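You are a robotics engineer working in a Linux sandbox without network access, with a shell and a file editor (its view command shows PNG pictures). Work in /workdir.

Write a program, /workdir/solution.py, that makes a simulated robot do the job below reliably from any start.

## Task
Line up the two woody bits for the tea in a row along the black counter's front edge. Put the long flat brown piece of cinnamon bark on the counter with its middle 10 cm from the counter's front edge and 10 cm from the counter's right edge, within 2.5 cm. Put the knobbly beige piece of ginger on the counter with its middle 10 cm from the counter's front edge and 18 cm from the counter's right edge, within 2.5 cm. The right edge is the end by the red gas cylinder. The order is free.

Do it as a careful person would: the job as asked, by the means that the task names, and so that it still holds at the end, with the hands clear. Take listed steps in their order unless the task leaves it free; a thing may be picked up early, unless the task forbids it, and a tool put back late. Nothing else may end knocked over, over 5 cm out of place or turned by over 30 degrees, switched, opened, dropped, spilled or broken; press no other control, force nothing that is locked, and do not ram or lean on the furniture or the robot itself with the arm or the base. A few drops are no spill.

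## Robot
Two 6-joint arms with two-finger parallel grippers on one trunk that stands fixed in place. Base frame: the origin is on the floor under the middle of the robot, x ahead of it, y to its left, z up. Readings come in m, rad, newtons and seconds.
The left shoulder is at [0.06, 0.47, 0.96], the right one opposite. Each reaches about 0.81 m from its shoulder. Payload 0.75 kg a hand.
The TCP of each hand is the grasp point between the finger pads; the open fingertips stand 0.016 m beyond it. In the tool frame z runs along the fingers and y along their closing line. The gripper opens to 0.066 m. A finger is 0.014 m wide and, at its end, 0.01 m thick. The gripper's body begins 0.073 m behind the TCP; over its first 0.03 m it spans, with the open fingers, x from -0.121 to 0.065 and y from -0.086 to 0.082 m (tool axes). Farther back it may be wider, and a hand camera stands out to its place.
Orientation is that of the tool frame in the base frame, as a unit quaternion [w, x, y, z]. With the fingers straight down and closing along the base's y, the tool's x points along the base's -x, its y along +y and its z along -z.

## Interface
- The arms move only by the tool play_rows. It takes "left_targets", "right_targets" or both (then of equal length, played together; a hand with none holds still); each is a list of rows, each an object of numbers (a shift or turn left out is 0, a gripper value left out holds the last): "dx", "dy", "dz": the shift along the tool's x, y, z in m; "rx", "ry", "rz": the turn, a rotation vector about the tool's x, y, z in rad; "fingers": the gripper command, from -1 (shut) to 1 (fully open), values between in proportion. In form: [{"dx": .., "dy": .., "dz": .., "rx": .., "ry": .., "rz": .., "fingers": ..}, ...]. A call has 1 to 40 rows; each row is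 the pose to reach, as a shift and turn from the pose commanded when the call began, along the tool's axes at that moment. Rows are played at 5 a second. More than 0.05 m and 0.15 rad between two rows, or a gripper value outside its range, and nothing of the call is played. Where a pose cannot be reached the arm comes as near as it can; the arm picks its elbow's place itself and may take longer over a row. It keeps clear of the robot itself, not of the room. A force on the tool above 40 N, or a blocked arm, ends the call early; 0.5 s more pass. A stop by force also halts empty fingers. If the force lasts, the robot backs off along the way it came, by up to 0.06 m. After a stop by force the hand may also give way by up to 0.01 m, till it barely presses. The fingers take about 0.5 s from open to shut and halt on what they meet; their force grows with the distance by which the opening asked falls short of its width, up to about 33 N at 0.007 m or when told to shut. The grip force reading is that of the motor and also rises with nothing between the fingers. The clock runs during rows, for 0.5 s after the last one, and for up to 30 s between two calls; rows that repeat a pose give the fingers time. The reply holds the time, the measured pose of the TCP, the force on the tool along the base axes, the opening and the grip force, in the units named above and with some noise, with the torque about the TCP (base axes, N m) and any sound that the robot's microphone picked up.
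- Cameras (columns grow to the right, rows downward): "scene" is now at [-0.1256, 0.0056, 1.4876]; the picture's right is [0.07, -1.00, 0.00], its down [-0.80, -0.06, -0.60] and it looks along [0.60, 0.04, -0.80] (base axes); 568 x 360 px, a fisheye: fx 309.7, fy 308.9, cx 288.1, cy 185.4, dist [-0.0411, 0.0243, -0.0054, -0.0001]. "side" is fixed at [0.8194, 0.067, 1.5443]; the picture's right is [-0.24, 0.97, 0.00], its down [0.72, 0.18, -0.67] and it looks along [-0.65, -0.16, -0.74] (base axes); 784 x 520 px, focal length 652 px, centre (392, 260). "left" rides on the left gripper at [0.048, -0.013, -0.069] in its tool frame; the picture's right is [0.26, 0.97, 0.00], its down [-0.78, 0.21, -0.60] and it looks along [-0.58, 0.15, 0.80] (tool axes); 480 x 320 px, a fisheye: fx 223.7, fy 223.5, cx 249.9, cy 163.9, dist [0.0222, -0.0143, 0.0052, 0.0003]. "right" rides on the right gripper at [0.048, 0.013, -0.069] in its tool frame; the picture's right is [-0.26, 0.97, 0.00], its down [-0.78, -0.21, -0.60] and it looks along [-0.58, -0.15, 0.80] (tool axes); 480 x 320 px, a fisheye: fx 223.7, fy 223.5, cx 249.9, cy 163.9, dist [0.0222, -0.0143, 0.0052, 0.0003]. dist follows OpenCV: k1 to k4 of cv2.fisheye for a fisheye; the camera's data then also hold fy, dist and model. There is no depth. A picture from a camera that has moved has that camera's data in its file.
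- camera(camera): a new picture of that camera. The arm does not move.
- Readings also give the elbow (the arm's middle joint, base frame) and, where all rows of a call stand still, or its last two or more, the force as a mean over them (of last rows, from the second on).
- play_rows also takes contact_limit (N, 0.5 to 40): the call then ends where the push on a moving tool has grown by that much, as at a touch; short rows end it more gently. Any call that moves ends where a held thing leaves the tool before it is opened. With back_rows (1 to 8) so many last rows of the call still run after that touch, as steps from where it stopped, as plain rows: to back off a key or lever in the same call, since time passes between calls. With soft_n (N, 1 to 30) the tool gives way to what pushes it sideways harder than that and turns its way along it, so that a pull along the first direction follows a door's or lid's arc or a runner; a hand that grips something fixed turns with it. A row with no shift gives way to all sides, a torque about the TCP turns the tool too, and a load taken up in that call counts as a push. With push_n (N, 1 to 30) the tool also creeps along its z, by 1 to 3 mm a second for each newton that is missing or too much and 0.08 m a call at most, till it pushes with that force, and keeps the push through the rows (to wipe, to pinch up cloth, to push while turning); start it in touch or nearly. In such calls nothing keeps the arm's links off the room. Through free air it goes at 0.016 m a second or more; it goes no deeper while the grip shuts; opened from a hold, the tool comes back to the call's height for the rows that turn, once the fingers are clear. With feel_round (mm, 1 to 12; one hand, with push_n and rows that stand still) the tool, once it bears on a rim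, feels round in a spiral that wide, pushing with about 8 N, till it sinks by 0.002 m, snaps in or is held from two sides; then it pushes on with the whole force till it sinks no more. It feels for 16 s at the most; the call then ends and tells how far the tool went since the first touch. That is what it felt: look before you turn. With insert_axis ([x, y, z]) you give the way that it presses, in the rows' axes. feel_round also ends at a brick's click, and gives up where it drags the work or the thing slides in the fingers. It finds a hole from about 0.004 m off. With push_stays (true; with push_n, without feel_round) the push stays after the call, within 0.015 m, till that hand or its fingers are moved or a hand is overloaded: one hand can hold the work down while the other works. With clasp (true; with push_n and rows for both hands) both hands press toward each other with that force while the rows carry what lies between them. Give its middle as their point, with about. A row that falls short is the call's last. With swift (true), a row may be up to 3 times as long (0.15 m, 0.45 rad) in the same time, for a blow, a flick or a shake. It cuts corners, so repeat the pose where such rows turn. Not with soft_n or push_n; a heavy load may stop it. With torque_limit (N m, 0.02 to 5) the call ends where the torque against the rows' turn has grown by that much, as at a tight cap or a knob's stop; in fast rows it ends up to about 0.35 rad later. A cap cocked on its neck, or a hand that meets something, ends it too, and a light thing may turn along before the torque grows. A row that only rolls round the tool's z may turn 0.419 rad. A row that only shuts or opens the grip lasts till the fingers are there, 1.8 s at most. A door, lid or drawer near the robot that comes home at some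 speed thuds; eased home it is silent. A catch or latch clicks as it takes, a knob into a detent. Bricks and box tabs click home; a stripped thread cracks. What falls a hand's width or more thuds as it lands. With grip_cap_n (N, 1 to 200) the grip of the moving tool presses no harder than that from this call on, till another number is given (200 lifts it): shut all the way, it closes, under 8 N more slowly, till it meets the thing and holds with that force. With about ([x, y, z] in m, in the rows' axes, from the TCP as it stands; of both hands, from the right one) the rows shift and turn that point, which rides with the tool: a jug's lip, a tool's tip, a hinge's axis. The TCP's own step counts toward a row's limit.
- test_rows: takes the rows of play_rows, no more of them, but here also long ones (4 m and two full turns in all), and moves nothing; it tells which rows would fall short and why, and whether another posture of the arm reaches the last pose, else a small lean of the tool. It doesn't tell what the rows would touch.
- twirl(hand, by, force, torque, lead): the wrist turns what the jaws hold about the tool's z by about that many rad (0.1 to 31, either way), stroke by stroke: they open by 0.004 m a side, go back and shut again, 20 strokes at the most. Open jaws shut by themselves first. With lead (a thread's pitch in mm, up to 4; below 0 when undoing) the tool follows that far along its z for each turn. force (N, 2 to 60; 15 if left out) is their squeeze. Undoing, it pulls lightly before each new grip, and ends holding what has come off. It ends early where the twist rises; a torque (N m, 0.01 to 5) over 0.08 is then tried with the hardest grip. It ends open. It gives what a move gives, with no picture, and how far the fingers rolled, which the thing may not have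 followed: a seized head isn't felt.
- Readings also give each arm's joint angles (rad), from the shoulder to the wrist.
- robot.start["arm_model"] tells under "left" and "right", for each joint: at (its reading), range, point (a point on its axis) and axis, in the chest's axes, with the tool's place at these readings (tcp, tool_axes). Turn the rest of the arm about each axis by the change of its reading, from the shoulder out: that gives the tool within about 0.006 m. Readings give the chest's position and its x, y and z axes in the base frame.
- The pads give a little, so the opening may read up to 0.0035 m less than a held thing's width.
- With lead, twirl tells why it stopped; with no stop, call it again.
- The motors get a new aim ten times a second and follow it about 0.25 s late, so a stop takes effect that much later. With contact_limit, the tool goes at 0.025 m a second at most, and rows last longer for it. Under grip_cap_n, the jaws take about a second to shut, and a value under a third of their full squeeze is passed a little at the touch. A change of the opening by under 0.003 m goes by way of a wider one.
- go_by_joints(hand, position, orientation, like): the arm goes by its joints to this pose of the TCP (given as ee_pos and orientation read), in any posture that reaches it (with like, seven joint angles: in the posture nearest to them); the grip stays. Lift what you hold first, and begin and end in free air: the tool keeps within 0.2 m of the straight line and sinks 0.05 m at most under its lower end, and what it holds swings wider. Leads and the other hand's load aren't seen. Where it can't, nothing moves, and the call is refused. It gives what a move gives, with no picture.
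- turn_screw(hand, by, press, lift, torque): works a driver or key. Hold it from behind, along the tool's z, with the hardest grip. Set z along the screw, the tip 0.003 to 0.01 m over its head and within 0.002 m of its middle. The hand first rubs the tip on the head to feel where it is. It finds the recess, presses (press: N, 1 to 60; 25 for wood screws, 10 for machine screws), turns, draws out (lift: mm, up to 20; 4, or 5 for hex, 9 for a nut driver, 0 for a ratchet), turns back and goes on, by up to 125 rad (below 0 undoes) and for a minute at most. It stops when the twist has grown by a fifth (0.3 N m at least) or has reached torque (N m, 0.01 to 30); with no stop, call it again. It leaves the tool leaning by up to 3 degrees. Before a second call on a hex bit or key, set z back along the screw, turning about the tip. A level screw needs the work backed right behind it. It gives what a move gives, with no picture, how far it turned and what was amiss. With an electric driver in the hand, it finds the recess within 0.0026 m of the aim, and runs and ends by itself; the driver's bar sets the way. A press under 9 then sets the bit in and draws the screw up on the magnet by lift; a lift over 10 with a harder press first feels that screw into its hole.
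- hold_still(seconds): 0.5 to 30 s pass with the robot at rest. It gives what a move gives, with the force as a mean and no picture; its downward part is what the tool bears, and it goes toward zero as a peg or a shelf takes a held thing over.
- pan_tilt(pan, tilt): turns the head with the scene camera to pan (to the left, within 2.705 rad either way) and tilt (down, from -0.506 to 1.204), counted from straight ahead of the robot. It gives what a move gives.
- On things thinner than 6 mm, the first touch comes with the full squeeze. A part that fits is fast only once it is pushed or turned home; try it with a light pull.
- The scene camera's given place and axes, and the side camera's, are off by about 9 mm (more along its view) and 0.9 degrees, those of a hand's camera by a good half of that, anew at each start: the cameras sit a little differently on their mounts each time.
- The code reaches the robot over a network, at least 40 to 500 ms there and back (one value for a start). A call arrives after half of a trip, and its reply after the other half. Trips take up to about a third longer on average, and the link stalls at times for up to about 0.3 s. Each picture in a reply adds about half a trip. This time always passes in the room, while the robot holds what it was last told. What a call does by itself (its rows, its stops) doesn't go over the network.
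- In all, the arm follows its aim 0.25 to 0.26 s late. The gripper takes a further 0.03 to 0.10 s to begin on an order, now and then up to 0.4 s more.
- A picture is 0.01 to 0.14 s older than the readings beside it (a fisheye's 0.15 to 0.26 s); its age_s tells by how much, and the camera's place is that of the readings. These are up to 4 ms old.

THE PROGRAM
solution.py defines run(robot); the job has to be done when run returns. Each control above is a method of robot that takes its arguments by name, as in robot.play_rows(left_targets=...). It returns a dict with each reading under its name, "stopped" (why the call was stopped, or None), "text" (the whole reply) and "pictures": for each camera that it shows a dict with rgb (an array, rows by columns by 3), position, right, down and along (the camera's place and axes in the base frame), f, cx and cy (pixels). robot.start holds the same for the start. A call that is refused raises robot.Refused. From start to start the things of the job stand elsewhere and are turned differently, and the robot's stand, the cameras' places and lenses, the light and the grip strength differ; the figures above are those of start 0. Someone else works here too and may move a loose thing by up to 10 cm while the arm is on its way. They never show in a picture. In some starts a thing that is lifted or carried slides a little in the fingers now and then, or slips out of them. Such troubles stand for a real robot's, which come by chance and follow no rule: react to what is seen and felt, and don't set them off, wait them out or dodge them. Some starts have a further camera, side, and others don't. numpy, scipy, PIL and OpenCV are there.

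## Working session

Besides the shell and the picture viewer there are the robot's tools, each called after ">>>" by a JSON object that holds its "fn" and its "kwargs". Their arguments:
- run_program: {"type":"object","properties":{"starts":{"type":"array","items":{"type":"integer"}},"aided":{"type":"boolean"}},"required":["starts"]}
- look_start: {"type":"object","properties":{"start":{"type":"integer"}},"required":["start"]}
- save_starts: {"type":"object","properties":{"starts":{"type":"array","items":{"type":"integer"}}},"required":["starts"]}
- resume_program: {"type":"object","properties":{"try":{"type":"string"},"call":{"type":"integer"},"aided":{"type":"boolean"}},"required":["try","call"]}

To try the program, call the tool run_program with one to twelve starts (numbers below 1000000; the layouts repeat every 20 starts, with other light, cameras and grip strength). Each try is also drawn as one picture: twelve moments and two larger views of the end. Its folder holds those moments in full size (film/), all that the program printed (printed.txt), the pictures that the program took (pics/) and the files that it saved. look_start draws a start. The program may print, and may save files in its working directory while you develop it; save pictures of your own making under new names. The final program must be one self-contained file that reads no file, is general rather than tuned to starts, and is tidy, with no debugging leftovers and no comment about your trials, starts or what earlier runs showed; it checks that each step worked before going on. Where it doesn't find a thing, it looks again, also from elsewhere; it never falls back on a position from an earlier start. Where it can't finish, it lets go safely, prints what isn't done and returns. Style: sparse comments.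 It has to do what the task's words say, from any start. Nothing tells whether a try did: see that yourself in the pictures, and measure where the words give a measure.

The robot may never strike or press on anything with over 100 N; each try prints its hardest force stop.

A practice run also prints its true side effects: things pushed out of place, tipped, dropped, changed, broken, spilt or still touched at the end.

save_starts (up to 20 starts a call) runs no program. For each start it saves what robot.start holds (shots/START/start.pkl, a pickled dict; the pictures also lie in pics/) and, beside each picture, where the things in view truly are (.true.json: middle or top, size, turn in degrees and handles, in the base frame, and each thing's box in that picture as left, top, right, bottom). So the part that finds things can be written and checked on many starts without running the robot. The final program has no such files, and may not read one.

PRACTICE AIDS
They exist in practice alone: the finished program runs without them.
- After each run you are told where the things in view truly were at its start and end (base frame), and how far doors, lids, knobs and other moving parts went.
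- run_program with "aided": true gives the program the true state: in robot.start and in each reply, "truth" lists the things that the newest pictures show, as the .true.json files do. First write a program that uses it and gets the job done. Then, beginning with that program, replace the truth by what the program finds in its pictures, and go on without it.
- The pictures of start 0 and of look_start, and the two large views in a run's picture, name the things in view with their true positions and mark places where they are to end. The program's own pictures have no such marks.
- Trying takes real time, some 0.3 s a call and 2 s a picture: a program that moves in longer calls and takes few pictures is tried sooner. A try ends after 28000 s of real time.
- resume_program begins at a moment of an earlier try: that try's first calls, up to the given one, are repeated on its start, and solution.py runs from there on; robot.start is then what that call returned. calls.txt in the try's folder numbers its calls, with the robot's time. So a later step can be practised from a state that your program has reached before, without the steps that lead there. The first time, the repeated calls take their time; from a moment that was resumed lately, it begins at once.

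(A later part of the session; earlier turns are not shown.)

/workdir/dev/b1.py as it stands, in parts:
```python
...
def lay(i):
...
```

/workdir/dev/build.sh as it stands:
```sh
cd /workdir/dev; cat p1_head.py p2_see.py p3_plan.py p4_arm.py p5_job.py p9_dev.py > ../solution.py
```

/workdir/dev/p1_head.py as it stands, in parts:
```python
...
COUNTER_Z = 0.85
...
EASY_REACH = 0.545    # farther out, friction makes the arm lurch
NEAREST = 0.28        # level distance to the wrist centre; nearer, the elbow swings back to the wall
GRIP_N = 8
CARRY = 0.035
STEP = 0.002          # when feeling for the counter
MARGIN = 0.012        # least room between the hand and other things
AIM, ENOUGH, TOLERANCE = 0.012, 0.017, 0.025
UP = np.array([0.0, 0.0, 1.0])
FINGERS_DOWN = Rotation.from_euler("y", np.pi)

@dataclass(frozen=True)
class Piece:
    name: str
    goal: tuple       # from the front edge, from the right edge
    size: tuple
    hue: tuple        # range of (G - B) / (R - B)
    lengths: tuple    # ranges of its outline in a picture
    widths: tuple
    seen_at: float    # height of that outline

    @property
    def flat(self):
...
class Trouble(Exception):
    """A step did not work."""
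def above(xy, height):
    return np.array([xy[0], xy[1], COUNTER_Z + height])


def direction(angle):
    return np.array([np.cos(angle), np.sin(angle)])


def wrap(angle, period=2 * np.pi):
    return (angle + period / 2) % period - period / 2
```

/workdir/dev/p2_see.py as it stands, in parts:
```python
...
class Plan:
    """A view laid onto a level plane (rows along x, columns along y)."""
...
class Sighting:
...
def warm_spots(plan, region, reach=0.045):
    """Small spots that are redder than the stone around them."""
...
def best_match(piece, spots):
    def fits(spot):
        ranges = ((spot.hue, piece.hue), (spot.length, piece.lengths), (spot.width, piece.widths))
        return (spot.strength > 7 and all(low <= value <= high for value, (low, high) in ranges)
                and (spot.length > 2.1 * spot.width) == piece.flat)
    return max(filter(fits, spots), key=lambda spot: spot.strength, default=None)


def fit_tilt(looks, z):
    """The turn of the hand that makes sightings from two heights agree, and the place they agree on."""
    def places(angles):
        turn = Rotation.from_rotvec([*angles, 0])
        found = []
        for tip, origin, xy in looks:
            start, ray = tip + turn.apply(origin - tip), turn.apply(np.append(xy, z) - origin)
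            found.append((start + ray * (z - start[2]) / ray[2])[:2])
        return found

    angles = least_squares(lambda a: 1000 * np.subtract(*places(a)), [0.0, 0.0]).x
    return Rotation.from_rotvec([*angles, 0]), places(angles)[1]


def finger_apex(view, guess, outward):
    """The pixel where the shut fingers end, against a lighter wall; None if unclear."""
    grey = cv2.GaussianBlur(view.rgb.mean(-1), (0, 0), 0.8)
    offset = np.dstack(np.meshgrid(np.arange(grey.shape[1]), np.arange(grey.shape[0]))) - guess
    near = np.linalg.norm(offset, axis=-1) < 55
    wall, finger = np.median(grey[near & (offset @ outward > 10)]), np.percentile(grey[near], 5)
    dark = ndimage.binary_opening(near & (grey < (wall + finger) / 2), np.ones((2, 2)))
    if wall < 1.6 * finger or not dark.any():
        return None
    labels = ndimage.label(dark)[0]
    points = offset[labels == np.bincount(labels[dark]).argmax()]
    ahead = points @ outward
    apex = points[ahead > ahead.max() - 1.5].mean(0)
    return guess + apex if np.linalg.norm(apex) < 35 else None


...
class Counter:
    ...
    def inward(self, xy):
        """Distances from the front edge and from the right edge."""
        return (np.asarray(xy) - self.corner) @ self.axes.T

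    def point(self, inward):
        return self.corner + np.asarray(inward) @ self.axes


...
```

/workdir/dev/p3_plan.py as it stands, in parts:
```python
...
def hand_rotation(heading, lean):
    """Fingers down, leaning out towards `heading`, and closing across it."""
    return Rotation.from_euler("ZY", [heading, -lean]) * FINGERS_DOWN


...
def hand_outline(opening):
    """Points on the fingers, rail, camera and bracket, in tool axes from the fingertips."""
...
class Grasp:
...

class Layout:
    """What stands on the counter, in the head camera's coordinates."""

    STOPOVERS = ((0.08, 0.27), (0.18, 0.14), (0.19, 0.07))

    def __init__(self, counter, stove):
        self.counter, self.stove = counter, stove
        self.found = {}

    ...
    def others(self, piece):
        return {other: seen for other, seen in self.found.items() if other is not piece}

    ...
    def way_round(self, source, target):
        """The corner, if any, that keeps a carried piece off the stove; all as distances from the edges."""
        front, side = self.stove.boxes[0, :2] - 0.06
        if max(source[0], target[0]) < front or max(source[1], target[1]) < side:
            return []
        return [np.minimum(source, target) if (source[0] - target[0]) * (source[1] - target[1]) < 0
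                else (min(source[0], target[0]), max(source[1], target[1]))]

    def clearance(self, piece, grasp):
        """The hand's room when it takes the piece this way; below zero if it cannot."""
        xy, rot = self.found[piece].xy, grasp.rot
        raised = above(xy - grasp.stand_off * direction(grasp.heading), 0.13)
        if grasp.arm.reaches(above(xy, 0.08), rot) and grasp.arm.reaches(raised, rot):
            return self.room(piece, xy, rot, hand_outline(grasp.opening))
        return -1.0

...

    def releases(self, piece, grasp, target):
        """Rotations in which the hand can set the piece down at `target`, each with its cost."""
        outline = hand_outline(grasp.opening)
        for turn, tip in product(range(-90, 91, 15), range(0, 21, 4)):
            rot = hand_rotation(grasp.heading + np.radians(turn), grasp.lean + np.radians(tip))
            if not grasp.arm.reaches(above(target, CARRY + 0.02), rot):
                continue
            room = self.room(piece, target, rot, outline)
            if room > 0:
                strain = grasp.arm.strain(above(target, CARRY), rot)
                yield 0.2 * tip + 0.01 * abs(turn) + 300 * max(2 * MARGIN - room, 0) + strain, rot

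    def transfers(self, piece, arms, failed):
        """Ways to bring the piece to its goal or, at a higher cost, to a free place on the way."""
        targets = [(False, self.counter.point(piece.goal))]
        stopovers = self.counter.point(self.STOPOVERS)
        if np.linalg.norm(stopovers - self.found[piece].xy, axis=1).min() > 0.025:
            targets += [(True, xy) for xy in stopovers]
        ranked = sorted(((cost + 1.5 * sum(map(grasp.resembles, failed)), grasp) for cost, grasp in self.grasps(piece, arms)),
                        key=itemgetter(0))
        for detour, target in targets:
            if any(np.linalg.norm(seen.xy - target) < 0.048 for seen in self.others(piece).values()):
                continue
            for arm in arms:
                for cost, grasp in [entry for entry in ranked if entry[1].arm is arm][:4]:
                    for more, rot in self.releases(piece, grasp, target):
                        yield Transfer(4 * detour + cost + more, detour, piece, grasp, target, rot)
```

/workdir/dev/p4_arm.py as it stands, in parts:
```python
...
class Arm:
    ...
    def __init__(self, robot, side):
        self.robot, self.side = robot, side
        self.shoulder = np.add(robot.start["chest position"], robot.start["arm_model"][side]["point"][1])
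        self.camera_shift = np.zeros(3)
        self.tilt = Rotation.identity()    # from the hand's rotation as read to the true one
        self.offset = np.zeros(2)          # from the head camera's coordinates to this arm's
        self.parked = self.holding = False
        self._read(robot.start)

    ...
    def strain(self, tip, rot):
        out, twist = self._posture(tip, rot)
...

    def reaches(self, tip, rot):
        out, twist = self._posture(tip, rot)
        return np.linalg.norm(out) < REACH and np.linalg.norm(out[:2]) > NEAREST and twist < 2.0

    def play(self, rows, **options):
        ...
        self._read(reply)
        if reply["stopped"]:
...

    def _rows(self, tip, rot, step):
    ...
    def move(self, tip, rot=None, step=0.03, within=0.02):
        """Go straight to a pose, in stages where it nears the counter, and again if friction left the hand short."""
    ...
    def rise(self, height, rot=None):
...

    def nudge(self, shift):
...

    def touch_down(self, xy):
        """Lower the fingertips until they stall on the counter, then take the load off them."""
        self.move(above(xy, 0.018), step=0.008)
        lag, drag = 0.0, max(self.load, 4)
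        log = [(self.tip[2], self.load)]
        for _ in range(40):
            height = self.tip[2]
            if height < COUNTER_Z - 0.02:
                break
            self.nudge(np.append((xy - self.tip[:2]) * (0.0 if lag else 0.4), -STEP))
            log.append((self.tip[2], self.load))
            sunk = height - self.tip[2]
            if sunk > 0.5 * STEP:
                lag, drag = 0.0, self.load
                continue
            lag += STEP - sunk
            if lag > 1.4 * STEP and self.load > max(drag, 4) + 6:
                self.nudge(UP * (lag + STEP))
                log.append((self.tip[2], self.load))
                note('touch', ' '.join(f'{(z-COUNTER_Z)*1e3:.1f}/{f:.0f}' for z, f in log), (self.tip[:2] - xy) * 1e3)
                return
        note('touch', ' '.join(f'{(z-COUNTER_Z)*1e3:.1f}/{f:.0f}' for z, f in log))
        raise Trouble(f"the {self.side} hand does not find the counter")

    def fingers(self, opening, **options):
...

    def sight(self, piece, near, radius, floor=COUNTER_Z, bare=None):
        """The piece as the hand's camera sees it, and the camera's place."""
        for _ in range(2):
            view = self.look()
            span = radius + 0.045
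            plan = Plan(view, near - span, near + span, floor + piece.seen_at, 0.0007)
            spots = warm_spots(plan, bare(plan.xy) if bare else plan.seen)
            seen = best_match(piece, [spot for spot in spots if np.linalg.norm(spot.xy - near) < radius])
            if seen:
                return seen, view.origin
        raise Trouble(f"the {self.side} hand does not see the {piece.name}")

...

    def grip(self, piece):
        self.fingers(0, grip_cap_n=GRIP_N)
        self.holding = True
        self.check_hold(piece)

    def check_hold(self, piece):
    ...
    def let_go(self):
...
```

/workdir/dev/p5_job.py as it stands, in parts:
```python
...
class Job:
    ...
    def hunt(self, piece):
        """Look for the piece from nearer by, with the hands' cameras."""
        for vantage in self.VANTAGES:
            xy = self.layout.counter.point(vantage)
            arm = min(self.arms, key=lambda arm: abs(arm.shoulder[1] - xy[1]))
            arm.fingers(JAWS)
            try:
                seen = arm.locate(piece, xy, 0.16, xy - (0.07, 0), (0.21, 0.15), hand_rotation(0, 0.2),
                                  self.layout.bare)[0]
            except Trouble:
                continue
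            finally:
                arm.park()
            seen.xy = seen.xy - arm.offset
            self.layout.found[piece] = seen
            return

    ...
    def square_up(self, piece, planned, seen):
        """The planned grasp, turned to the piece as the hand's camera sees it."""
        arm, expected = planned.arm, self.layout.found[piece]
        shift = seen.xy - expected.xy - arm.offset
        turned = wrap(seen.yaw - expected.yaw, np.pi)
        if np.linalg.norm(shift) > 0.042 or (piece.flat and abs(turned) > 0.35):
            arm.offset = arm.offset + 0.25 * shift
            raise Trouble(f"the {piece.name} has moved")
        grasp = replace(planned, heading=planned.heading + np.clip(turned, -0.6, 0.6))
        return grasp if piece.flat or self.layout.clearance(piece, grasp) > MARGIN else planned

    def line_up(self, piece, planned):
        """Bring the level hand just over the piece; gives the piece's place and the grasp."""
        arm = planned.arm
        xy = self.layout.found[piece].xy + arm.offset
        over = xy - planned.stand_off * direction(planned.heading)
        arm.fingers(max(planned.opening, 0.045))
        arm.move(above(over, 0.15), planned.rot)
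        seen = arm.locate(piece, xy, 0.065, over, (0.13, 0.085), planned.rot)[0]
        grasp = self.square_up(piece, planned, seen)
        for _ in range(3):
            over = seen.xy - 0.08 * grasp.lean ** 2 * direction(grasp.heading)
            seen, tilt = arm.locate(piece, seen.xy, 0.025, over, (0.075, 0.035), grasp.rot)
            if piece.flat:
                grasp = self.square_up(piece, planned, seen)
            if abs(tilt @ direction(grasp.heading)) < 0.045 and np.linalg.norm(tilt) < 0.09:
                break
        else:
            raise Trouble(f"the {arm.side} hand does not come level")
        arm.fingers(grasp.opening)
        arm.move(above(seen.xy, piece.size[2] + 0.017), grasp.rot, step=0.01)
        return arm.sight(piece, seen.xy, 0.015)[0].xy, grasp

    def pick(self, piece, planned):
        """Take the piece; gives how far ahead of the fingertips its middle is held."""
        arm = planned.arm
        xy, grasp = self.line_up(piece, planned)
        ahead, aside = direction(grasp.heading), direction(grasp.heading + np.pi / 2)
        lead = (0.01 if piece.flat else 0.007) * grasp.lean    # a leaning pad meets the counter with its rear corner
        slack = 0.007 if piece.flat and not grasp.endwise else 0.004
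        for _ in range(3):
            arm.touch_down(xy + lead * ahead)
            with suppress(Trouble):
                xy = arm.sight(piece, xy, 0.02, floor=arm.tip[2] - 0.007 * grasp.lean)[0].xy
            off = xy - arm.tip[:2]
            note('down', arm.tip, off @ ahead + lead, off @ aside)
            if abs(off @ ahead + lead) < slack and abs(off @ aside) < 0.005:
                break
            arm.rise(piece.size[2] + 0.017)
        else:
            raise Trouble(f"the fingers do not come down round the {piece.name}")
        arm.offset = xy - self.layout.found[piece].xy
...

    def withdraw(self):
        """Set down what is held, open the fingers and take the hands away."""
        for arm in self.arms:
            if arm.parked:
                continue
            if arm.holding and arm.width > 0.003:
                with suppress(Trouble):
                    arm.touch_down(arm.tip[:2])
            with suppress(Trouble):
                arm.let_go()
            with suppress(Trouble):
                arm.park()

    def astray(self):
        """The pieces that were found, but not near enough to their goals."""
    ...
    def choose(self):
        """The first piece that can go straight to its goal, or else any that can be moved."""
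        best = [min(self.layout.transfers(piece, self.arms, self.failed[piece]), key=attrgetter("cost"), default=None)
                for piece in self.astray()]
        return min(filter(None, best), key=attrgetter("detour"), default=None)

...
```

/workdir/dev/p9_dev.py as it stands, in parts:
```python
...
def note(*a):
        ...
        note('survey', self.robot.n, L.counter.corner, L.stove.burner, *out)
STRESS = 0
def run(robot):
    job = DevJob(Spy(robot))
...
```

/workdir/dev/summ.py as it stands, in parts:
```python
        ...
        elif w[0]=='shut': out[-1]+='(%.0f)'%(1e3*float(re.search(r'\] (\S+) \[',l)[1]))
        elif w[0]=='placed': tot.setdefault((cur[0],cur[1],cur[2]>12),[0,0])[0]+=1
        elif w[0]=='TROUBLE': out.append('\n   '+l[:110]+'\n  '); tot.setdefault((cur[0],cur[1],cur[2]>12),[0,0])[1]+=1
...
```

```bash
cd /workdir/dev; cut -c1-200 /workdir/runs/014_start26/notes.txt | sed -n 9,40p; grep -n camera /workdir/runs/014_start26/trace.txt | cut -c1-170 | sed -n 9,22p; ls /workdir/runs/014_start26/pics/*.png | xargs -n1 basename | tr '\n' ' '
```

```text
placed [ 0.2952 -0.0574  0.8554] [ 0.2954 -0.0563] 0.0067
survey 64 [ 0.2117 -0.1619] [0.3636 0.4324] cinnamon 0.1000 0.0986 yaw 109 s19 err 1.0 2.6 ; ginger 0.1851 0.1982 yaw 69 s26 err 3.1 1.2 ;
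grasp ginger right [69.2776 20.    ] wide cost 1.5672 room 0.0436 to [0.1  0.18] [ 69.2776 -20.    ]
tilt [-1.1153 -2.8579] [[0.3859 0.0557] yaw 78 30x15 h0.60 s70] [ 0.3824 -0.0146  0.9345]
tilt [0.3776 1.3541] [[0.384  0.0553] yaw 76 28x18 h0.59 s66] [0.3837 0.0439 0.8844]
touch 17.7/0 16.3/-1 14.2/-0 14.6/2 12.1/3 10.4/3 7.8/4 7.4/10 7.3/11 7.4/3 [0.69   1.5778]
down [0.3855 0.0592 0.8574] -0.0068 0.0012
touch 7.7/1 7.7/0 7.5/3 7.5/4 7.4/5 7.4/7 7.5/7 7.4/9 7.5/9 7.6/7 7.6/8 7.5/12 9.6/-6 [-1.412  -3.1014]
down [0.3814 0.0497 0.8596] 0.0014 -0.0004
shut [0.3829 0.0507 0.8629] 0.0166 [-0.0183  0.0153]
  STOP 109 stopped in row 1 (right hand): the held thing left the tool; the commanded pose is now the [10.4, 14.6, 3.5]
TROUBLE stopped in row 1 (right hand): the held thing left the tool; the commanded pose is now the measured one
survey 119 [ 0.2117 -0.1629] [0.3632 0.433 ] cinnamon 0.0999 0.0994 yaw 109 s18 err 0.9 3.4 ; ginger 0.1884 0.2005 yaw 62 s29 err 3.4 3.5 ;
grasp ginger right [61.6053 30.    ] wide cost 2.9418 room 0.0358 to [0.1  0.18] [ 61.6053 -30.    ]
tilt [ 1.5274 -2.5219] [[0.4008 0.0684] yaw 74 32x17 h0.59 s62] [ 0.3414 -0.0269  0.9335]
tilt [-0.5164  2.4286] [[0.3904 0.0569] yaw 77 31x18 h0.59 s68] [0.3946 0.0466 0.8854]
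touch 17.8/6 16.5/6 13.4/5 11.0/6 10.5/7 9.4/10 9.3/13 9.3/14 9.2/15 9.2/17 9.5/3 [0.0002 0.5419]
down [0.3915 0.0593 0.8595] -0.0062 0.0007
touch 15.5/-5 14.8/-2 14.9/-1 15.6/-0 15.5/0 14.3/-0 13.0/2 11.3/1 11.3/2 10.3/2 9.7/3 9.5/5 9.7/4 9.5/10 9.7/-4 [ 0.556  -0.7338]
down [0.3898 0.0527 0.8597] 0.0007 0.0011
shut [0.3884 0.0532 0.8602] 0.0195 [-0.0154  0.0156]
touch 27.9/6 26.0/6 24.9/6 22.3/6 20.4/6 19.1/5 16.8/6 14.6/6 13.3/6 11.2/8 9.1/7 9.0/8 8.2/9 8.2/12 8.1/14 8.3/0 [0.711  0.9715]
placed [0.3013 0.0347 0.8583] [0.3006 0.0337] 0.0195
survey 196 [ 0.2117 -0.1624] [0.364  0.4333] cinnamon 0.1000 0.0988 yaw 109 s18 err 1.0 2.8 ; ginger 0.1030 0.1810 yaw 51 s31 err 3.0 2.0 ;
36:36 camera {'camera': 'left'} [('cinn', [0.271, 0.27, 0.852], -70.0, 0), ('ging', [0.382, 0.047, 0.857], 75.0, 0)]
64:64 camera {'camera': 'scene'} [('cinn', [0.299, -0.054, 0.852], -71.0, 0), ('ging', [0.382, 0.047, 0.857], 75.0, 0)]
68:68 camera {'camera': 'right'} [('cinn', [0.299, -0.054, 0.852], -71.0, 0), ('ging', [0.382, 0.047, 0.857], 75.0, 0)]
70:70 camera {'camera': 'right'} [('cinn', [0.299, -0.054, 0.852], -71.0, 0), ('ging', [0.382, 0.047, 0.857], 75.0, 0)]
72:72 camera {'camera': 'right'} [('cinn', [0.299, -0.054, 0.852], -71.0, 0), ('ging', [0.382, 0.047, 0.857], 75.0, 0)]
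75:75 camera {'camera': 'right'} [('cinn', [0.299, -0.054, 0.852], -71.0, 0), ('ging', [0.382, 0.047, 0.857], 75.0, 0)]
78:78 camera {'camera': 'right'} [('cinn', [0.299, -0.054, 0.852], -71.0, 0), ('ging', [0.382, 0.047, 0.857], 75.0, 0)]
89:89 camera {'camera': 'right'} [('cinn', [0.299, -0.054, 0.852], -71.0, 0), ('ging', [0.382, 0.047, 0.857], 75.0, 0)]
106:106 camera {'camera': 'right'} [('cinn', [0.299, -0.054, 0.852], -71.0, 0), ('ging', [0.382, 0.047, 0.857], 75.0, 0)]
119:119 camera {'camera': 'scene'} [('cinn', [0.299, -0.054, 0.852], -71.0, 0), ('ging', [0.385, 0.047, 0.857], 78.0, 0)]
123:123 camera {'camera': 'right'} [('cinn', [0.299, -0.054, 0.852], -71.0, 0), ('ging', [0.385, 0.047, 0.857], 78.0, 0)]
125:125 camera {'camera': 'right'} [('cinn', [0.299, -0.054, 0.852], -71.0, 0), ('ging', [0.385, 0.047, 0.857], 78.0, 0)]
127:127 camera {'camera': 'right'} [('cinn', [0.299, -0.054, 0.852], -71.0, 0), ('ging', [0.385, 0.047, 0.857], 78.0, 0)]
130:130 camera {'camera': 'right'} [('cinn', [0.299, -0.054, 0.852], -71.0, 0), ('ging', [0.385, 0.047, 0.857], 78.0, 0)]
000_left.png 000_right.png 000_scene.png 000_side.png 003_right.png 007_left.png 010_scene.png 015_left.png 017_left.png 019_left.png 023_left.png 027_left.png 042_left.png 077_scene.png 082_right.png 084_right.png 087_right.png 090_right.png 094_right.png 106_right.png 126_right.png 141_scene.png 145_right.png 148_right.png 150_right.png 153_right.png 157_right.png 170_right.png 191_right.png 226_scene.png 
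```

```bash
cd /workdir/dev; sed -n 76,110p /workdir/runs/014_start26/trace.txt | cut -c1-200; python show.py 014_start26 '094*,106*,126*,170*' 2 1.0
```

```text
76 right 3 {'fingers': 0.3636} {} -> [0.3829, 0.0381, 0.8987] [2.7, 5.0, 5.7] 0.0454 0.0 None
77 right 3 {'dx': -0.0097, 'dy': 0.002, 'dz': 0.0066, 'rx': 0.0185, 'ry': 0.0021, 'rz': -0.0041} {} -> [0.3818, 0.0477, 0.8935] [-15.6, -23.6, -2.7] 0.0454 0.2 None
78 camera {'camera': 'right'} [('cinn', [0.299, -0.054, 0.852], -71.0, 0), ('ging', [0.382, 0.047, 0.857], 75.0, 0)]
79 right 3 {'dx': -0.0009, 'dy': -0.0019, 'dz': 0.0115} {} -> [0.3832, 0.0506, 0.8827] [-15.0, -21.3, 0.5] 0.0454 0.0 None
80 right 2 {'dy': -0.0004, 'dz': 0.0021} {} -> [0.3832, 0.0518, 0.8813] [-15.5, -22.6, -1.1] 0.0454 0.0 None
81 right 2 {'dx': 0.0005, 'dy': -0.0005, 'dz': 0.0019} {} -> [0.3836, 0.0524, 0.8792] [-14.3, -20.9, -0.1] 0.0454 0.1 None
82 right 2 {'dx': 0.0007, 'dy': -0.0004, 'dz': 0.0019} {} -> [0.3844, 0.0536, 0.8796] [-6.6, -10.7, 2.2] 0.0454 0.1 None
83 right 2 {'dx': 0.0007, 'dz': 0.0019} {} -> [0.3845, 0.054, 0.8771] [-6.0, -10.2, 2.8] 0.0454 0.1 None
84 right 2 {'dx': 0.0014, 'dy': -0.0001, 'dz': 0.0016} {} -> [0.3851, 0.0543, 0.8754] [2.6, 4.8, 3.3] 0.0454 0.0 None
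85 right 2 {'dx': 0.0016, 'dz': 0.0016} {} -> [0.3847, 0.0538, 0.8728] [6.5, 8.7, 4.3] 0.0454 0.0 None
86 right 2 {'dx': 0.0014, 'dz': 0.0016} {} -> [0.3849, 0.0538, 0.8724] [11.7, 17.6, 10.4] 0.0452 0.1 None
87 right 2 {'dx': 0.0007, 'dz': 0.0019} {} -> [0.385, 0.0538, 0.8723] [11.6, 16.0, 11.3] 0.0452 0.0 None
88 right 2 {'dx': -0.0019, 'dy': 0.0002, 'dz': -0.0052} {} -> [0.3848, 0.0536, 0.8724] [0.4, 1.2, 2.7] 0.0453 0.0 None
89 camera {'camera': 'right'} [('cinn', [0.299, -0.054, 0.852], -71.0, 0), ('ging', [0.382, 0.047, 0.857], 75.0, 0)]
90 right 3 {'dx': -0.0083, 'dy': 0.0008, 'dz': -0.022} {} -> [0.3813, 0.0495, 0.8792] [-7.7, -10.3, -5.8] 0.0452 0.0 None
91 right 3 {'dx': -0.0104, 'dy': -0.0019, 'dz': -0.0145} {} -> [0.3863, 0.0568, 0.9122] [-18.2, -25.9, -4.1] 0.0452 0.0 None
92 right 3 {'dx': 0.0087, 'dz': 0.0141} {} -> [0.3851, 0.0541, 0.8923] [11.2, 13.8, 4.2] 0.0452 0.0 None
93 right 3 {'dx': 0.0098, 'dy': 0.001, 'dz': 0.0064} {} -> [0.3813, 0.0478, 0.8728] [16.7, 25.5, 1.2] 0.0456 0.0 None
94 right 2 {'dx': 0.0006, 'dy': -0.0006, 'dz': 0.0019} {} -> [0.3815, 0.0473, 0.8728] [9.9, 14.4, 0.4] 0.0454 0.1 None
95 right 2 {'dx': 0.0007, 'dz': 0.0019} {} -> [0.3816, 0.0475, 0.8726] [12.5, 19.7, 3.1] 0.0455 0.1 None
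96 right 2 {'dx': 0.0007, 'dz': 0.0019} {} -> [0.3817, 0.0475, 0.8726] [10.8, 15.4, 4.1] 0.0454 0.0 None
97 right 2 {'dx': 0.0007, 'dz': 0.0019} {} -> [0.3819, 0.0476, 0.8725] [12.4, 17.5, 5.3] 0.0452 0.2 None
98 right 2 {'dx': 0.0007, 'dz': 0.0019} {} -> [0.382, 0.0476, 0.8725] [12.0, 17.4, 7.4] 0.0452 0.0 None
99 right 2 {'dx': 0.0007, 'dz': 0.0019} {} -> [0.382, 0.0476, 0.8725] [11.0, 16.8, 7.3] 0.0448 0.0 None
100 right 2 {'dx': 0.0007, 'dz': 0.0019} {} -> [0.3821, 0.0475, 0.8724] [9.8, 15.2, 9.4] 0.0448 0.2 None
101 right 2 {'dx': 0.0007, 'dz': 0.0019} {} -> [0.3821, 0.0475, 0.8725] [4.1, 5.2, 8.9] 0.0448 0.0 None
102 right 2 {'dx': 0.0007, 'dz': 0.0019} {} -> [0.3841, 0.0488, 0.8726] [4.8, 7.6, 6.8] 0.0453 0.0 None
103 right 2 {'dx': 0.0007, 'dz': 0.0019} {} -> [0.3843, 0.0488, 0.8726] [4.6, 5.7, 8.2] 0.0451 0.1 None
104 right 2 {'dx': 0.0007, 'dz': 0.0019} {} -> [0.3844, 0.0489, 0.8725] [4.8, 8.5, 12.4] 0.0452 0.0 None
105 right 4 {'dx': -0.0083, 'dy': 0.0009, 'dz': -0.0223} {} -> [0.3811, 0.0445, 0.8747] [-7.9, -11.7, -5.9] 0.0454 0.2 None
106 camera {'camera': 'right'} [('cinn', [0.299, -0.054, 0.852], -71.0, 0), ('ging', [0.382, 0.047, 0.857], 75.0, 0)]
107 right 3 {'fingers': -1.0} {'grip_cap_n': 8} -> [0.3825, 0.0454, 0.878] [4.1, 5.7, -0.5] 0.0166 5.8 None
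108 right 2 {'dx': -0.0026, 'dy': 0.0004, 'dz': -0.0076} {} -> [0.3817, 0.0441, 0.8797] [-5.6, -7.6, -3.6] 0.0141 7.8 None
109 right 3 {'dx': -0.0066, 'dy': 0.001, 'dz': -0.0193} {} -> [0.3819, 0.0448, 0.8836] [10.4, 14.6, 3.5] 0.0 16.9 stopped in row 1 (right hand): the held thing left the tool; the commanded pose is now
110 right 3 {'fingers': -0.7576} {} -> [0.3821, 0.0445, 0.8832] [3.5, 4.9, 0.4] 0.0077 0.0 None
```

View /workdir/out/show.png

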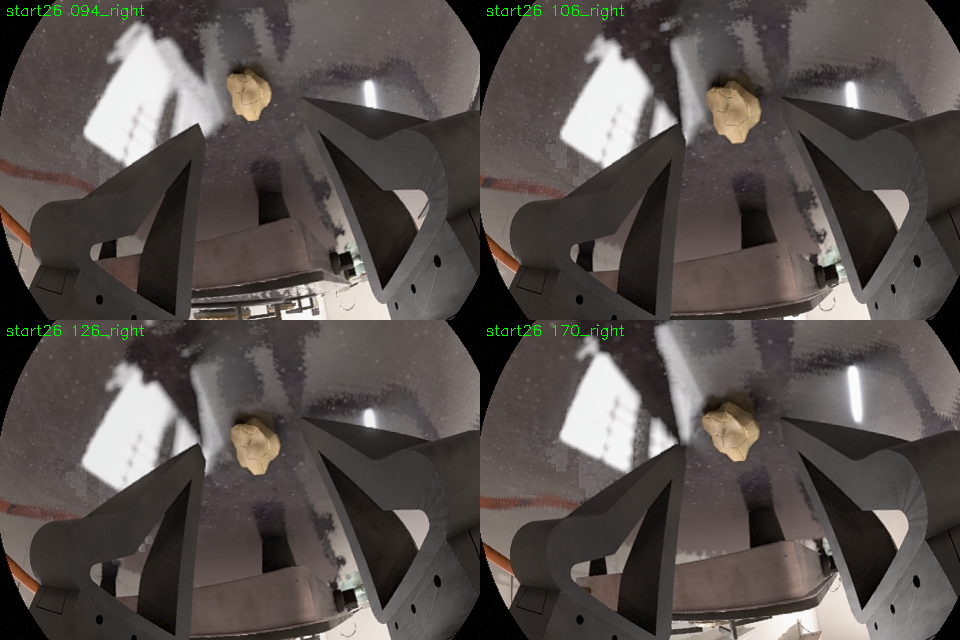

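```bash
cd /workdir/dev; mkdir -p old; cp p*.py old/; python - <<'EOF'
import re
def sub(f, a, b, n=1):
    s=open(f).read(); assert s.count(a)>=1, (f,a); open(f,'w').write(s.replace(a,b) if n==0 else s.replace(a,b,n))
def between(f, a, b, new):
    s=open(f).read(); i=s.index(a); j=s.index(b,i) if b else len(s); open(f,'w').write(s[:i]+new+s[j:])

sub('p1_head.py','''NEAREST = 0.28        # level distance to the wrist centre; nearer, the elbow swings back to the wall
''','''NEAREST = {"left": 0.24, "right": 0.28}    # to the wrist centre, level; the right elbow has a wall behind it
''')
sub('p1_head.py','''CARRY = 0.035
''','''CARRY = 0.035
BEYOND = 0.019        # raking fingers come down this far behind the bark's middle
''')

between('p2_see.py','def fit_tilt','def finger_apex','''def reconcile(looks, z):
    """The hand's turn and the counter's rise that make sightings agree, and the place they agree on."""
    tips, origins, rays = np.array(looks).transpose(1, 0, 2)

    def places(guess):
        turn = Rotation.from_rotvec(guess[:3])
        starts, lines = tips + turn.apply(origins - tips), turn.apply(rays)
        return (starts + lines * ((z + guess[3] - starts[:, 2]) / lines[:, 2])[:, None])[:, :2]

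    def misfit(guess):
        found = places(guess)
        return np.append((found - found.mean(0)) / 0.0007, guess / (0.07, 0.07, 0.12, 0.006))

    best = least_squares(misfit, np.zeros(4), x_scale=(1, 1, 1, 0.1)).x
    found = places(best)
    return Rotation.from_rotvec(best[:3]), best[3], found[-1], np.linalg.norm(found - found[-1], axis=1).max()


''')

# ---- planning
between('p3_plan.py','@dataclass\nclass Transfer','class Layout','''@dataclass
class Transfer:
    cost: float
    detour: bool
    piece: Piece
    grasp: Grasp
    target: np.ndarray
    release: Rotation = None    # none: the piece is raked, not lifted


''')
between('p3_plan.py','    def clearance','    def releases','''    def clearance(self, piece, grasp, xy):
        """The hand's room when it comes down at `xy`; below zero if it cannot."""
        rot = grasp.rot
        raised = above(xy - grasp.stand_off * direction(grasp.heading), 0.13)
        if grasp.arm.reaches(above(xy, 0.08), rot) and grasp.arm.reaches(raised, rot):
            return self.room(piece, xy, rot, hand_outline(grasp.opening))
        return -1.0

    def _effort(self, piece, grasp, xy):
        room = self.clearance(piece, grasp, xy)
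        if room < 0.003:
            return np.inf
        return (800 * max(MARGIN - room, 0) + 30 * max(2.5 * MARGIN - room, 0)
                + grasp.arm.strain(above(xy, 0.06), grasp.rot))

    def pinches(self, piece, arms, xy, yaw, leans=range(0, 36, 5)):
        """Ways to take the piece, each with its cost."""
        length, width = piece.size[:2]
        for arm, turn, lean in product(arms, range(0, 360, 10), leans):
            endwise = abs(wrap(turn, 180)) > 45
            askew = abs(wrap(turn - 90 * endwise, 180))
            if not piece.flat:
                cost = 0.03 * lean + 0.2 * max(lean - 20, 0) + 0.03 * askew + 2 * endwise
            elif endwise:
                continue
            else:    # a leaning pinch tends to roll the bark over
                cost = 0.2 * lean + 12 * (lean > 10) + 0.15 * askew
            span = length if endwise else min(length, width + 0.0004 * askew)
            grasp = Grasp(arm, wrap(yaw + np.radians(turn)), np.radians(lean), endwise, span + 0.024)
            cost += self._effort(piece, grasp, xy)
            if cost < np.inf:
                yield cost, grasp

    def rakes(self, piece, arms):
        """Ways to set the fingers down behind the piece, each with its cost."""
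        seen = self.found[piece]
        for arm, side, askew, lean in product(arms, (-90, 90), range(-40, 41, 10), range(10, 36, 5)):
            grasp = Grasp(arm, wrap(seen.yaw + np.radians(side + askew)), np.radians(lean), True, 0.062)
            cost = self._effort(piece, grasp, seen.xy + BEYOND * direction(grasp.heading))
            if cost < np.inf:
                yield cost + 0.05 * lean + 0.002 * askew ** 2, grasp

''')
between('p3_plan.py','    def transfers',None,'''    def carries(self, piece, arms, failed):
        """Ways to carry the piece to its goal or, at a higher cost, to a free place on the way."""
        seen = self.found[piece]
        targets = [(False, self.counter.point(piece.goal))]
        stopovers = self.counter.point(self.STOPOVERS)
        if np.linalg.norm(stopovers - seen.xy, axis=1).min() > 0.025:
            targets += [(True, xy) for xy in stopovers]
        ranked = best_of(self.pinches(piece, arms, seen.xy, seen.yaw), failed)
        for detour, target in targets:
            if any(np.linalg.norm(other.xy - target) < 0.048 for other in self.others(piece).values()):
                continue
            for cost, grasp in ranked:
                for more, rot in self.releases(piece, grasp, target):
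                    yield Transfer(DETOUR * detour + cost + more, detour, piece, grasp, target, rot)

    def drags(self, piece, arms, failed):
        """Ways to rake the piece out to where a level hand has room for it."""
        for cost, grasp in best_of(self.rakes(piece, arms), failed):
            for pull in np.arange(0.02, 0.11, 0.015):
                target = self.found[piece].xy - pull * direction(grasp.heading)
                if self.counter.inward(target).min() < 0.055 or self._effort(piece, grasp, target) > cost + 3:
                    break
                then = min((more for more, _ in self.pinches(piece, arms, target, grasp.heading + np.pi / 2, [0])),
                           default=12)
                yield Transfer(DETOUR + cost + then + 3 * pull, True, piece, grasp, target)

    def transfer(self, piece, arms, failed):
        """The cheapest next move for the piece, if there is one."""
        ways = list(self.carries(piece, arms, failed))
        if piece.flat and all(way.cost > DETOUR for way in ways):
            ways += self.drags(piece, arms, failed)
        return min(ways, key=attrgetter("cost"), default=None)
''')
sub('p3_plan.py','class Layout','''def best_of(grasps, failed):
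    """Each arm's cheapest few grasps; those like one that has failed cost more."""
    ranked = sorted(((cost + 1.5 * sum(map(grasp.resembles, failed)), grasp) for cost, grasp in grasps),
                    key=itemgetter(0))
    return [entry for side in NEAREST for entry in [entry for entry in ranked if entry[1].arm.side == side][:4]]


class Layout''')
sub('p1_head.py','AIM, ENOUGH','DETOUR = 3            # planning cost of a second move\nAIM, ENOUGH')

# ---- arm
sub('p4_arm.py','> NEAREST and','> NEAREST[self.side] and')
sub('p4_arm.py','self.nudge(UP * (lag + STEP))','self.nudge(UP * min(lag + STEP, 0.008))')
sub('p4_arm.py','''        self.offset = np.zeros(2) ''','''        self.floor = COUNTER_Z             # where this arm's readings put the counter
        self.offset = np.zeros(2) ''')
between('p4_arm.py','    def sight','    def grip','''    def sight(self, piece, near, radius, bare=None):
        """The piece as the hand's camera sees it, and the line of sight as the arm reads it."""
        z = self.floor + piece.seen_at
        for _ in range(2):
            view = self.look()
            span = radius + 0.045
            plan = Plan(view, near - span, near + span, z, 0.0007)
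            spots = warm_spots(plan, bare(plan.xy) if bare else plan.seen)
            seen = best_match(piece, [spot for spot in spots if np.linalg.norm(spot.xy - near) < radius])
            if seen:
                camera, ray = self.tilt.inv().apply([view.origin - self.tip, np.append(seen.xy, z) - view.origin])
                note('look', piece.name[0], *np.round(np.concatenate([self.tip, self.tip + camera, ray]), 5).astype(str))
                return seen, (self.tip, self.tip + camera, ray)
        raise Trouble(f"the {self.side} hand does not see the {piece.name}")

    def locate(self, piece, near, radius, over, heights, rot, looks, bare=None):
        """Sight the piece from two heights; with the earlier `looks`, that tells how the hand truly stands."""
        for height in heights:
            self.move(above(over, height), rot, step=0.02)
            seen, look = self.sight(piece, near, radius, bare)
            looks.append(look)
            near, radius, over, bare = seen.xy, 0.025, self.tip[:2], None
        tilt, rise, seen.xy, scatter = reconcile(looks, COUNTER_Z + piece.seen_at)
        turn = (tilt * self.tilt.inv()).as_rotvec()
        note('tilt', np.degrees(tilt.as_rotvec()), 'turn', np.degrees(turn), 'rise', rise, 'scatter', scatter, seen, self.tip)
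        if scatter > 0.008 or tilt.magnitude() > 0.35:
            raise Trouble(f"the {piece.name} has moved")
        self.tilt, self.floor = tilt, COUNTER_Z + rise
        seen.yaw += turn[2]
        return seen, turn[:2]

    def drag(self, shift):
        """Slide the fingertips over the counter."""
        if DRAG[0]:
            self.play(self._rows(self.tip + np.append(shift, 0), None, 0.004), push_n=DRAG[0])
        else:
            self.play(self._rows(self.tip + np.append(shift, -0.003), None, 0.004))
        note('drag', self.tip, self.load)

''')

# ---- job
sub('p5_job.py','''hand_rotation(0, 0.2),
                                  self.layout.bare)[0]''','''hand_rotation(0, 0.2),
                                  [], self.layout.bare)[0]''')
sub('p5_job.py','self.layout.clearance(piece, grasp) >','self.layout.clearance(piece, grasp, expected.xy) >')
between('p5_job.py','    def line_up','    def withdraw','''    def line_up(self, piece, planned):
        """Bring the level hand just over the piece; gives the piece's place and the grasp."""
        arm, looks = planned.arm, []
        xy = self.layout.found[piece].xy + arm.offset
        over = xy - planned.stand_off * direction(planned.heading)
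        arm.fingers(max(planned.opening, 0.045))
        arm.move(above(over, 0.15), planned.rot)
        seen = arm.locate(piece, xy, 0.07, over, (0.13, 0.085), planned.rot, looks)[0]
        grasp = self.square_up(piece, planned, seen)
        for _ in range(3):
            over = seen.xy - 0.08 * grasp.lean ** 2 * direction(grasp.heading)
            seen, turn = arm.locate(piece, seen.xy, 0.035, over, (0.075, 0.035), grasp.rot, looks)
            if piece.flat:
                grasp = self.square_up(piece, planned, seen)
            if abs(turn @ direction(grasp.heading)) < 0.045 and np.linalg.norm(turn) < 0.09:
                break
        else:
            raise Trouble(f"the {arm.side} hand does not come level")
        arm.fingers(grasp.opening)
        arm.move(above(seen.xy, piece.size[2] + 0.017), grasp.rot, step=0.01)
        return arm.sight(piece, seen.xy, 0.015)[0].xy, grasp

    def straddle(self, piece, planned, slack):
        """Set the open fingers down on both sides of the piece; gives its place and the hand's direction."""
        arm = planned.arm
        xy, grasp = self.line_up(piece, planned)
        ahead, aside = direction(grasp.heading), direction(grasp.heading + np.pi / 2)
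        lead = (0.01 if piece.flat else 0.007) * grasp.lean    # a leaning pad meets the counter with its rear corner
        for _ in range(3):
            arm.touch_down(xy + lead * ahead)
            note('floor', arm.floor, arm.tip[2] - 0.007 * grasp.lean)
            arm.floor = arm.tip[2] - 0.007 * grasp.lean
            with suppress(Trouble):
                xy = arm.sight(piece, xy, 0.02)[0].xy
            off = xy - arm.tip[:2]
            note('down', arm.tip, off @ ahead + lead, off @ aside)
            if abs(off @ ahead + lead) < slack and abs(off @ aside) < 0.005:
                arm.offset = xy - self.layout.found[piece].xy
                return xy, ahead
            arm.rise(piece.size[2] + 0.017)
        raise Trouble(f"the fingers do not come down round the {piece.name}")

    def rake(self, transfer):
        piece, arm = transfer.piece, transfer.grasp.arm
        pull = np.linalg.norm(transfer.target - self.layout.found[piece].xy)
        xy, ahead = self.straddle(piece, transfer.grasp, 0.02)
        arm.rise(0.018)
        arm.fingers(0.014)
        arm.touch_down(xy + BEYOND * ahead)
        note('behind', arm.tip, xy + BEYOND * ahead)
        arm.drag(-(pull + BEYOND - 0.011) * ahead)
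        arm.look()
        arm.nudge(np.append(0.006 * ahead, 0.008))
        arm.rise(0.05)
        note('raked', arm.tip)

    def carry(self, transfer):
        piece, arm, counter = transfer.piece, transfer.grasp.arm, self.layout.counter
        source = counter.inward(self.layout.found[piece].xy)
        xy, ahead = self.straddle(piece, transfer.grasp, 0.007 if piece.flat else 0.004)
        held_ahead = (xy - arm.tip[:2]) @ ahead
        arm.grip(piece)
        note('shut', arm.tip, arm.width, arm.offset)
        arm.nudge(0.008 * UP)
        arm.rise(CARRY)
        arm.check_hold(piece)
        ahead = transfer.release.apply([-1, 0, 0])[:2]
        spot = transfer.target + arm.offset - held_ahead * ahead / np.linalg.norm(ahead)
        for corner in self.layout.way_round(source, counter.inward(transfer.target)):
            arm.move(above(counter.point(corner) + arm.offset, CARRY), step=0.015)
        arm.move(above(spot, CARRY), transfer.release, step=0.015, within=0.008)
        arm.check_hold(piece)
        arm.touch_down(spot)
        arm.check_hold(piece)
        note('placed', arm.tip, spot, arm.width)
        arm.let_go()

    def put(self, transfer):
        piece, arm, counter = transfer.piece, transfer.grasp.arm, self.layout.counter
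        note('grasp', piece.name, arm.side, np.degrees([transfer.grasp.heading, transfer.grasp.lean]), 'rake' if transfer.release is None else 'end' if transfer.grasp.endwise else 'wide', 'cost', transfer.cost, 'room', self.layout.clearance(piece, transfer.grasp, self.layout.found[piece].xy), 'to', counter.inward(transfer.target), transfer.release is not None and np.degrees((transfer.release * FINGERS_DOWN.inv()).as_euler('ZYX')[:2]))
        (self.rake if transfer.release is None else self.carry)(transfer)

''')
sub('p5_job.py','''        best = [min(self.layout.transfers(piece, self.arms, self.failed[piece]), key=attrgetter("cost"), default=None)
                for piece in self.astray()]''','''        best = [self.layout.transfer(piece, self.arms, self.failed[piece]) for piece in self.astray()]''')
sub('p9_dev.py','STRESS = 0','STRESS = 0\nDRAG = [3]')
sub('summ.py',"elif w[0]=='placed'","elif w[0] in ('placed','raked')")
EOF
sh build.sh; cat > b2.py <<'EOF'
from b1 import *
import time
for i in range(20):
    L,arms=lay(i); s=f'{i:2d} '
    for p in S.PIECES:
        f=L.found[p]; s+=f'| {p.name[0]} {np.round(L.counter.inward(f.xy),3)} '
        t0=time.time()
        for k in range(3):
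            t=L.transfer(p,arms,[])
            if t is None: s+=' NONE'; break
            g=t.grasp; s+=f"[{'RAKE ' if t.release is None else ''}{g.arm.side[0]} h{np.degrees(g.heading):.0f} l{np.degrees(g.lean):.0f} c{t.cost:.1f} r{1e3*L.clearance(p,g,f.xy):.0f}{' >'+str(np.round(L.counter.inward(t.target),3)) if t.detour else ''}]"
            yaw=g.heading+np.pi/2 if t.release is None else f.yaw+np.arctan2(*t.release.apply([-1,0,0])[1::-1])-g.heading
            f=L.found[p]=S.Sighting(t.target,yaw,0,0,0,0)
            if not t.detour: break
        s+=f' {time.time()-t0:.1f}s'
    print(s)
EOF
python b2.py
```

```text
 0 | c [0.153 0.24 ] [RAKE l h20 l25 c5.3 r36 >[0.078 0.213]][r h110 l0 c1.2 r34] 2.1s| g [0.197 0.029] [r h3 l0 c0.5 r74] 0.7s
 1 | c [0.139 0.335] [RAKE l h10 l25 c5.7 r32 >[0.06  0.321]][l h-80 l0 c2.7 r36] 1.2s| g [0.211 0.171] [r h49 l20 c3.5 r42] 1.1s
 2 | c [0.054 0.39 ] [l h-70 l0 c2.5 r39] 0.5s| g [0.183 0.205] [l h25 l20 c2.1 r15] 1.1s
 3 | c [0.072 0.22 ] [r h110 l0 c1.5 r37] 0.7s| g [0.161 0.161] [r h-2 l5 c1.2 r17] 1.1s
 4 | c [0.133 0.227] [RAKE l h20 l10 c4.5 r30 >[0.072 0.205]][l h-70 l0 c2.5 r43] 2.2s| g [0.169 0.046] [r h111 l10 c1.0 r47] 1.1s
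 5 | c [0.081 0.325] [l h-70 l0 c3.1 r12] 0.7s| g [0.175 0.187] [r h65 l20 c1.0 r46] 1.0s
 6 | c [0.071 0.42 ] [l h-70 l0 c2.8 r22] 0.4s| g [0.182 0.197] [r h65 l20 c1.8 r43] 1.0s
 7 | c [0.136 0.341] [RAKE l h10 l25 c5.6 r35 >[0.057 0.327]][l h-80 l0 c3.7 r39 >[0.08 0.27]][l h-35 l5 c4.0 r31] 1.4s| g [0.159 0.145] [l h-31 l20 c2.0 r12] 0.4s
 8 | c [0.063 0.214] [r h110 l0 c0.9 r47] 0.6s| g [0.177 0.094] [r h90 l0 c0.4 r35] 1.2s
 9 | c [0.091 0.319] [RAKE l h20 l10 c4.2 r35 >[0.058 0.307]][l h-70 l0 c2.5 r35] 1.7s| g [0.222 0.058] [r h109 l10 c1.0 r80] 1.2s
10 | c [0.126 0.253] [RAKE l h20 l10 c4.6 r30 >[0.065 0.231]][l h-70 l5 c3.8 r40] 2.4s| g [0.192 0.018] [r h92 l10 c1.7 r72] 0.5s
11 | c [0.094 0.361] [RAKE l h10 l10 c4.3 r34 >[0.06  0.355]][l h-80 l0 c2.7 r37] 1.0s| g [0.149 0.066] [r h7 l5 c1.7 r24] 1.0s
12 | c [0.108 0.232] [RAKE l h20 l10 c4.1 r32 >[0.075 0.22 ]][r h110 l0 c1.6 r34] 1.9s| g [0.224 0.089] [r h-4 l0 c0.6 r85] 1.1s
13 | c [0.132 0.377] [RAKE l h10 l20 c5.4 r31 >[0.068 0.366]][l h-80 l0 c3.8 r28 >[0.08 0.27]][RAKE l h45 l10 c4.6 r40 >[0.066 0.256]] 1.7s| g [0.161 0.142] [r h-19 l15 c1.7 r37] 0.4s
14 | c [0.095 0.176] [r h110 l0 c0.5 r31] 0.8s| g [0.165 0.056] [r h-23 l0 c0.8 r55] 1.2s
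15 | c [0.097 0.333] [RAKE l h10 l10 c4.3 r33 >[0.063 0.327]][l h-80 l0 c2.7 r34] 1.5s| g [0.225 0.129] [r h85 l20 c1.8 r70] 1.2s
16 | c [0.121 0.233] [RAKE l h20 l10 c4.2 r32 >[0.074 0.216]][l h-70 l0 c2.5 r36] 2.0s| g [0.175 0.08 ] [r h-2 l10 c1.2 r50] 0.4s
17 | c [0.085 0.412] [l h-70 l10 c3.2 r14] 0.6s| g [0.196 0.223] [r h72 l30 c4.9 r25] 1.0s
18 | c [0.106 0.27 ] [RAKE l h20 l10 c4.2 r32 >[0.059 0.253]][l h-70 l0 c2.5 r38] 1.9s| g [0.193 0.082] [r h25 l10 c0.8 r51] 0.4s
19 | c [0.092 0.184] [r h110 l0 c0.5 r30] 0.8s| g [0.186 0.043] [r h140 l0 c0.9 r71] 0.5s
```

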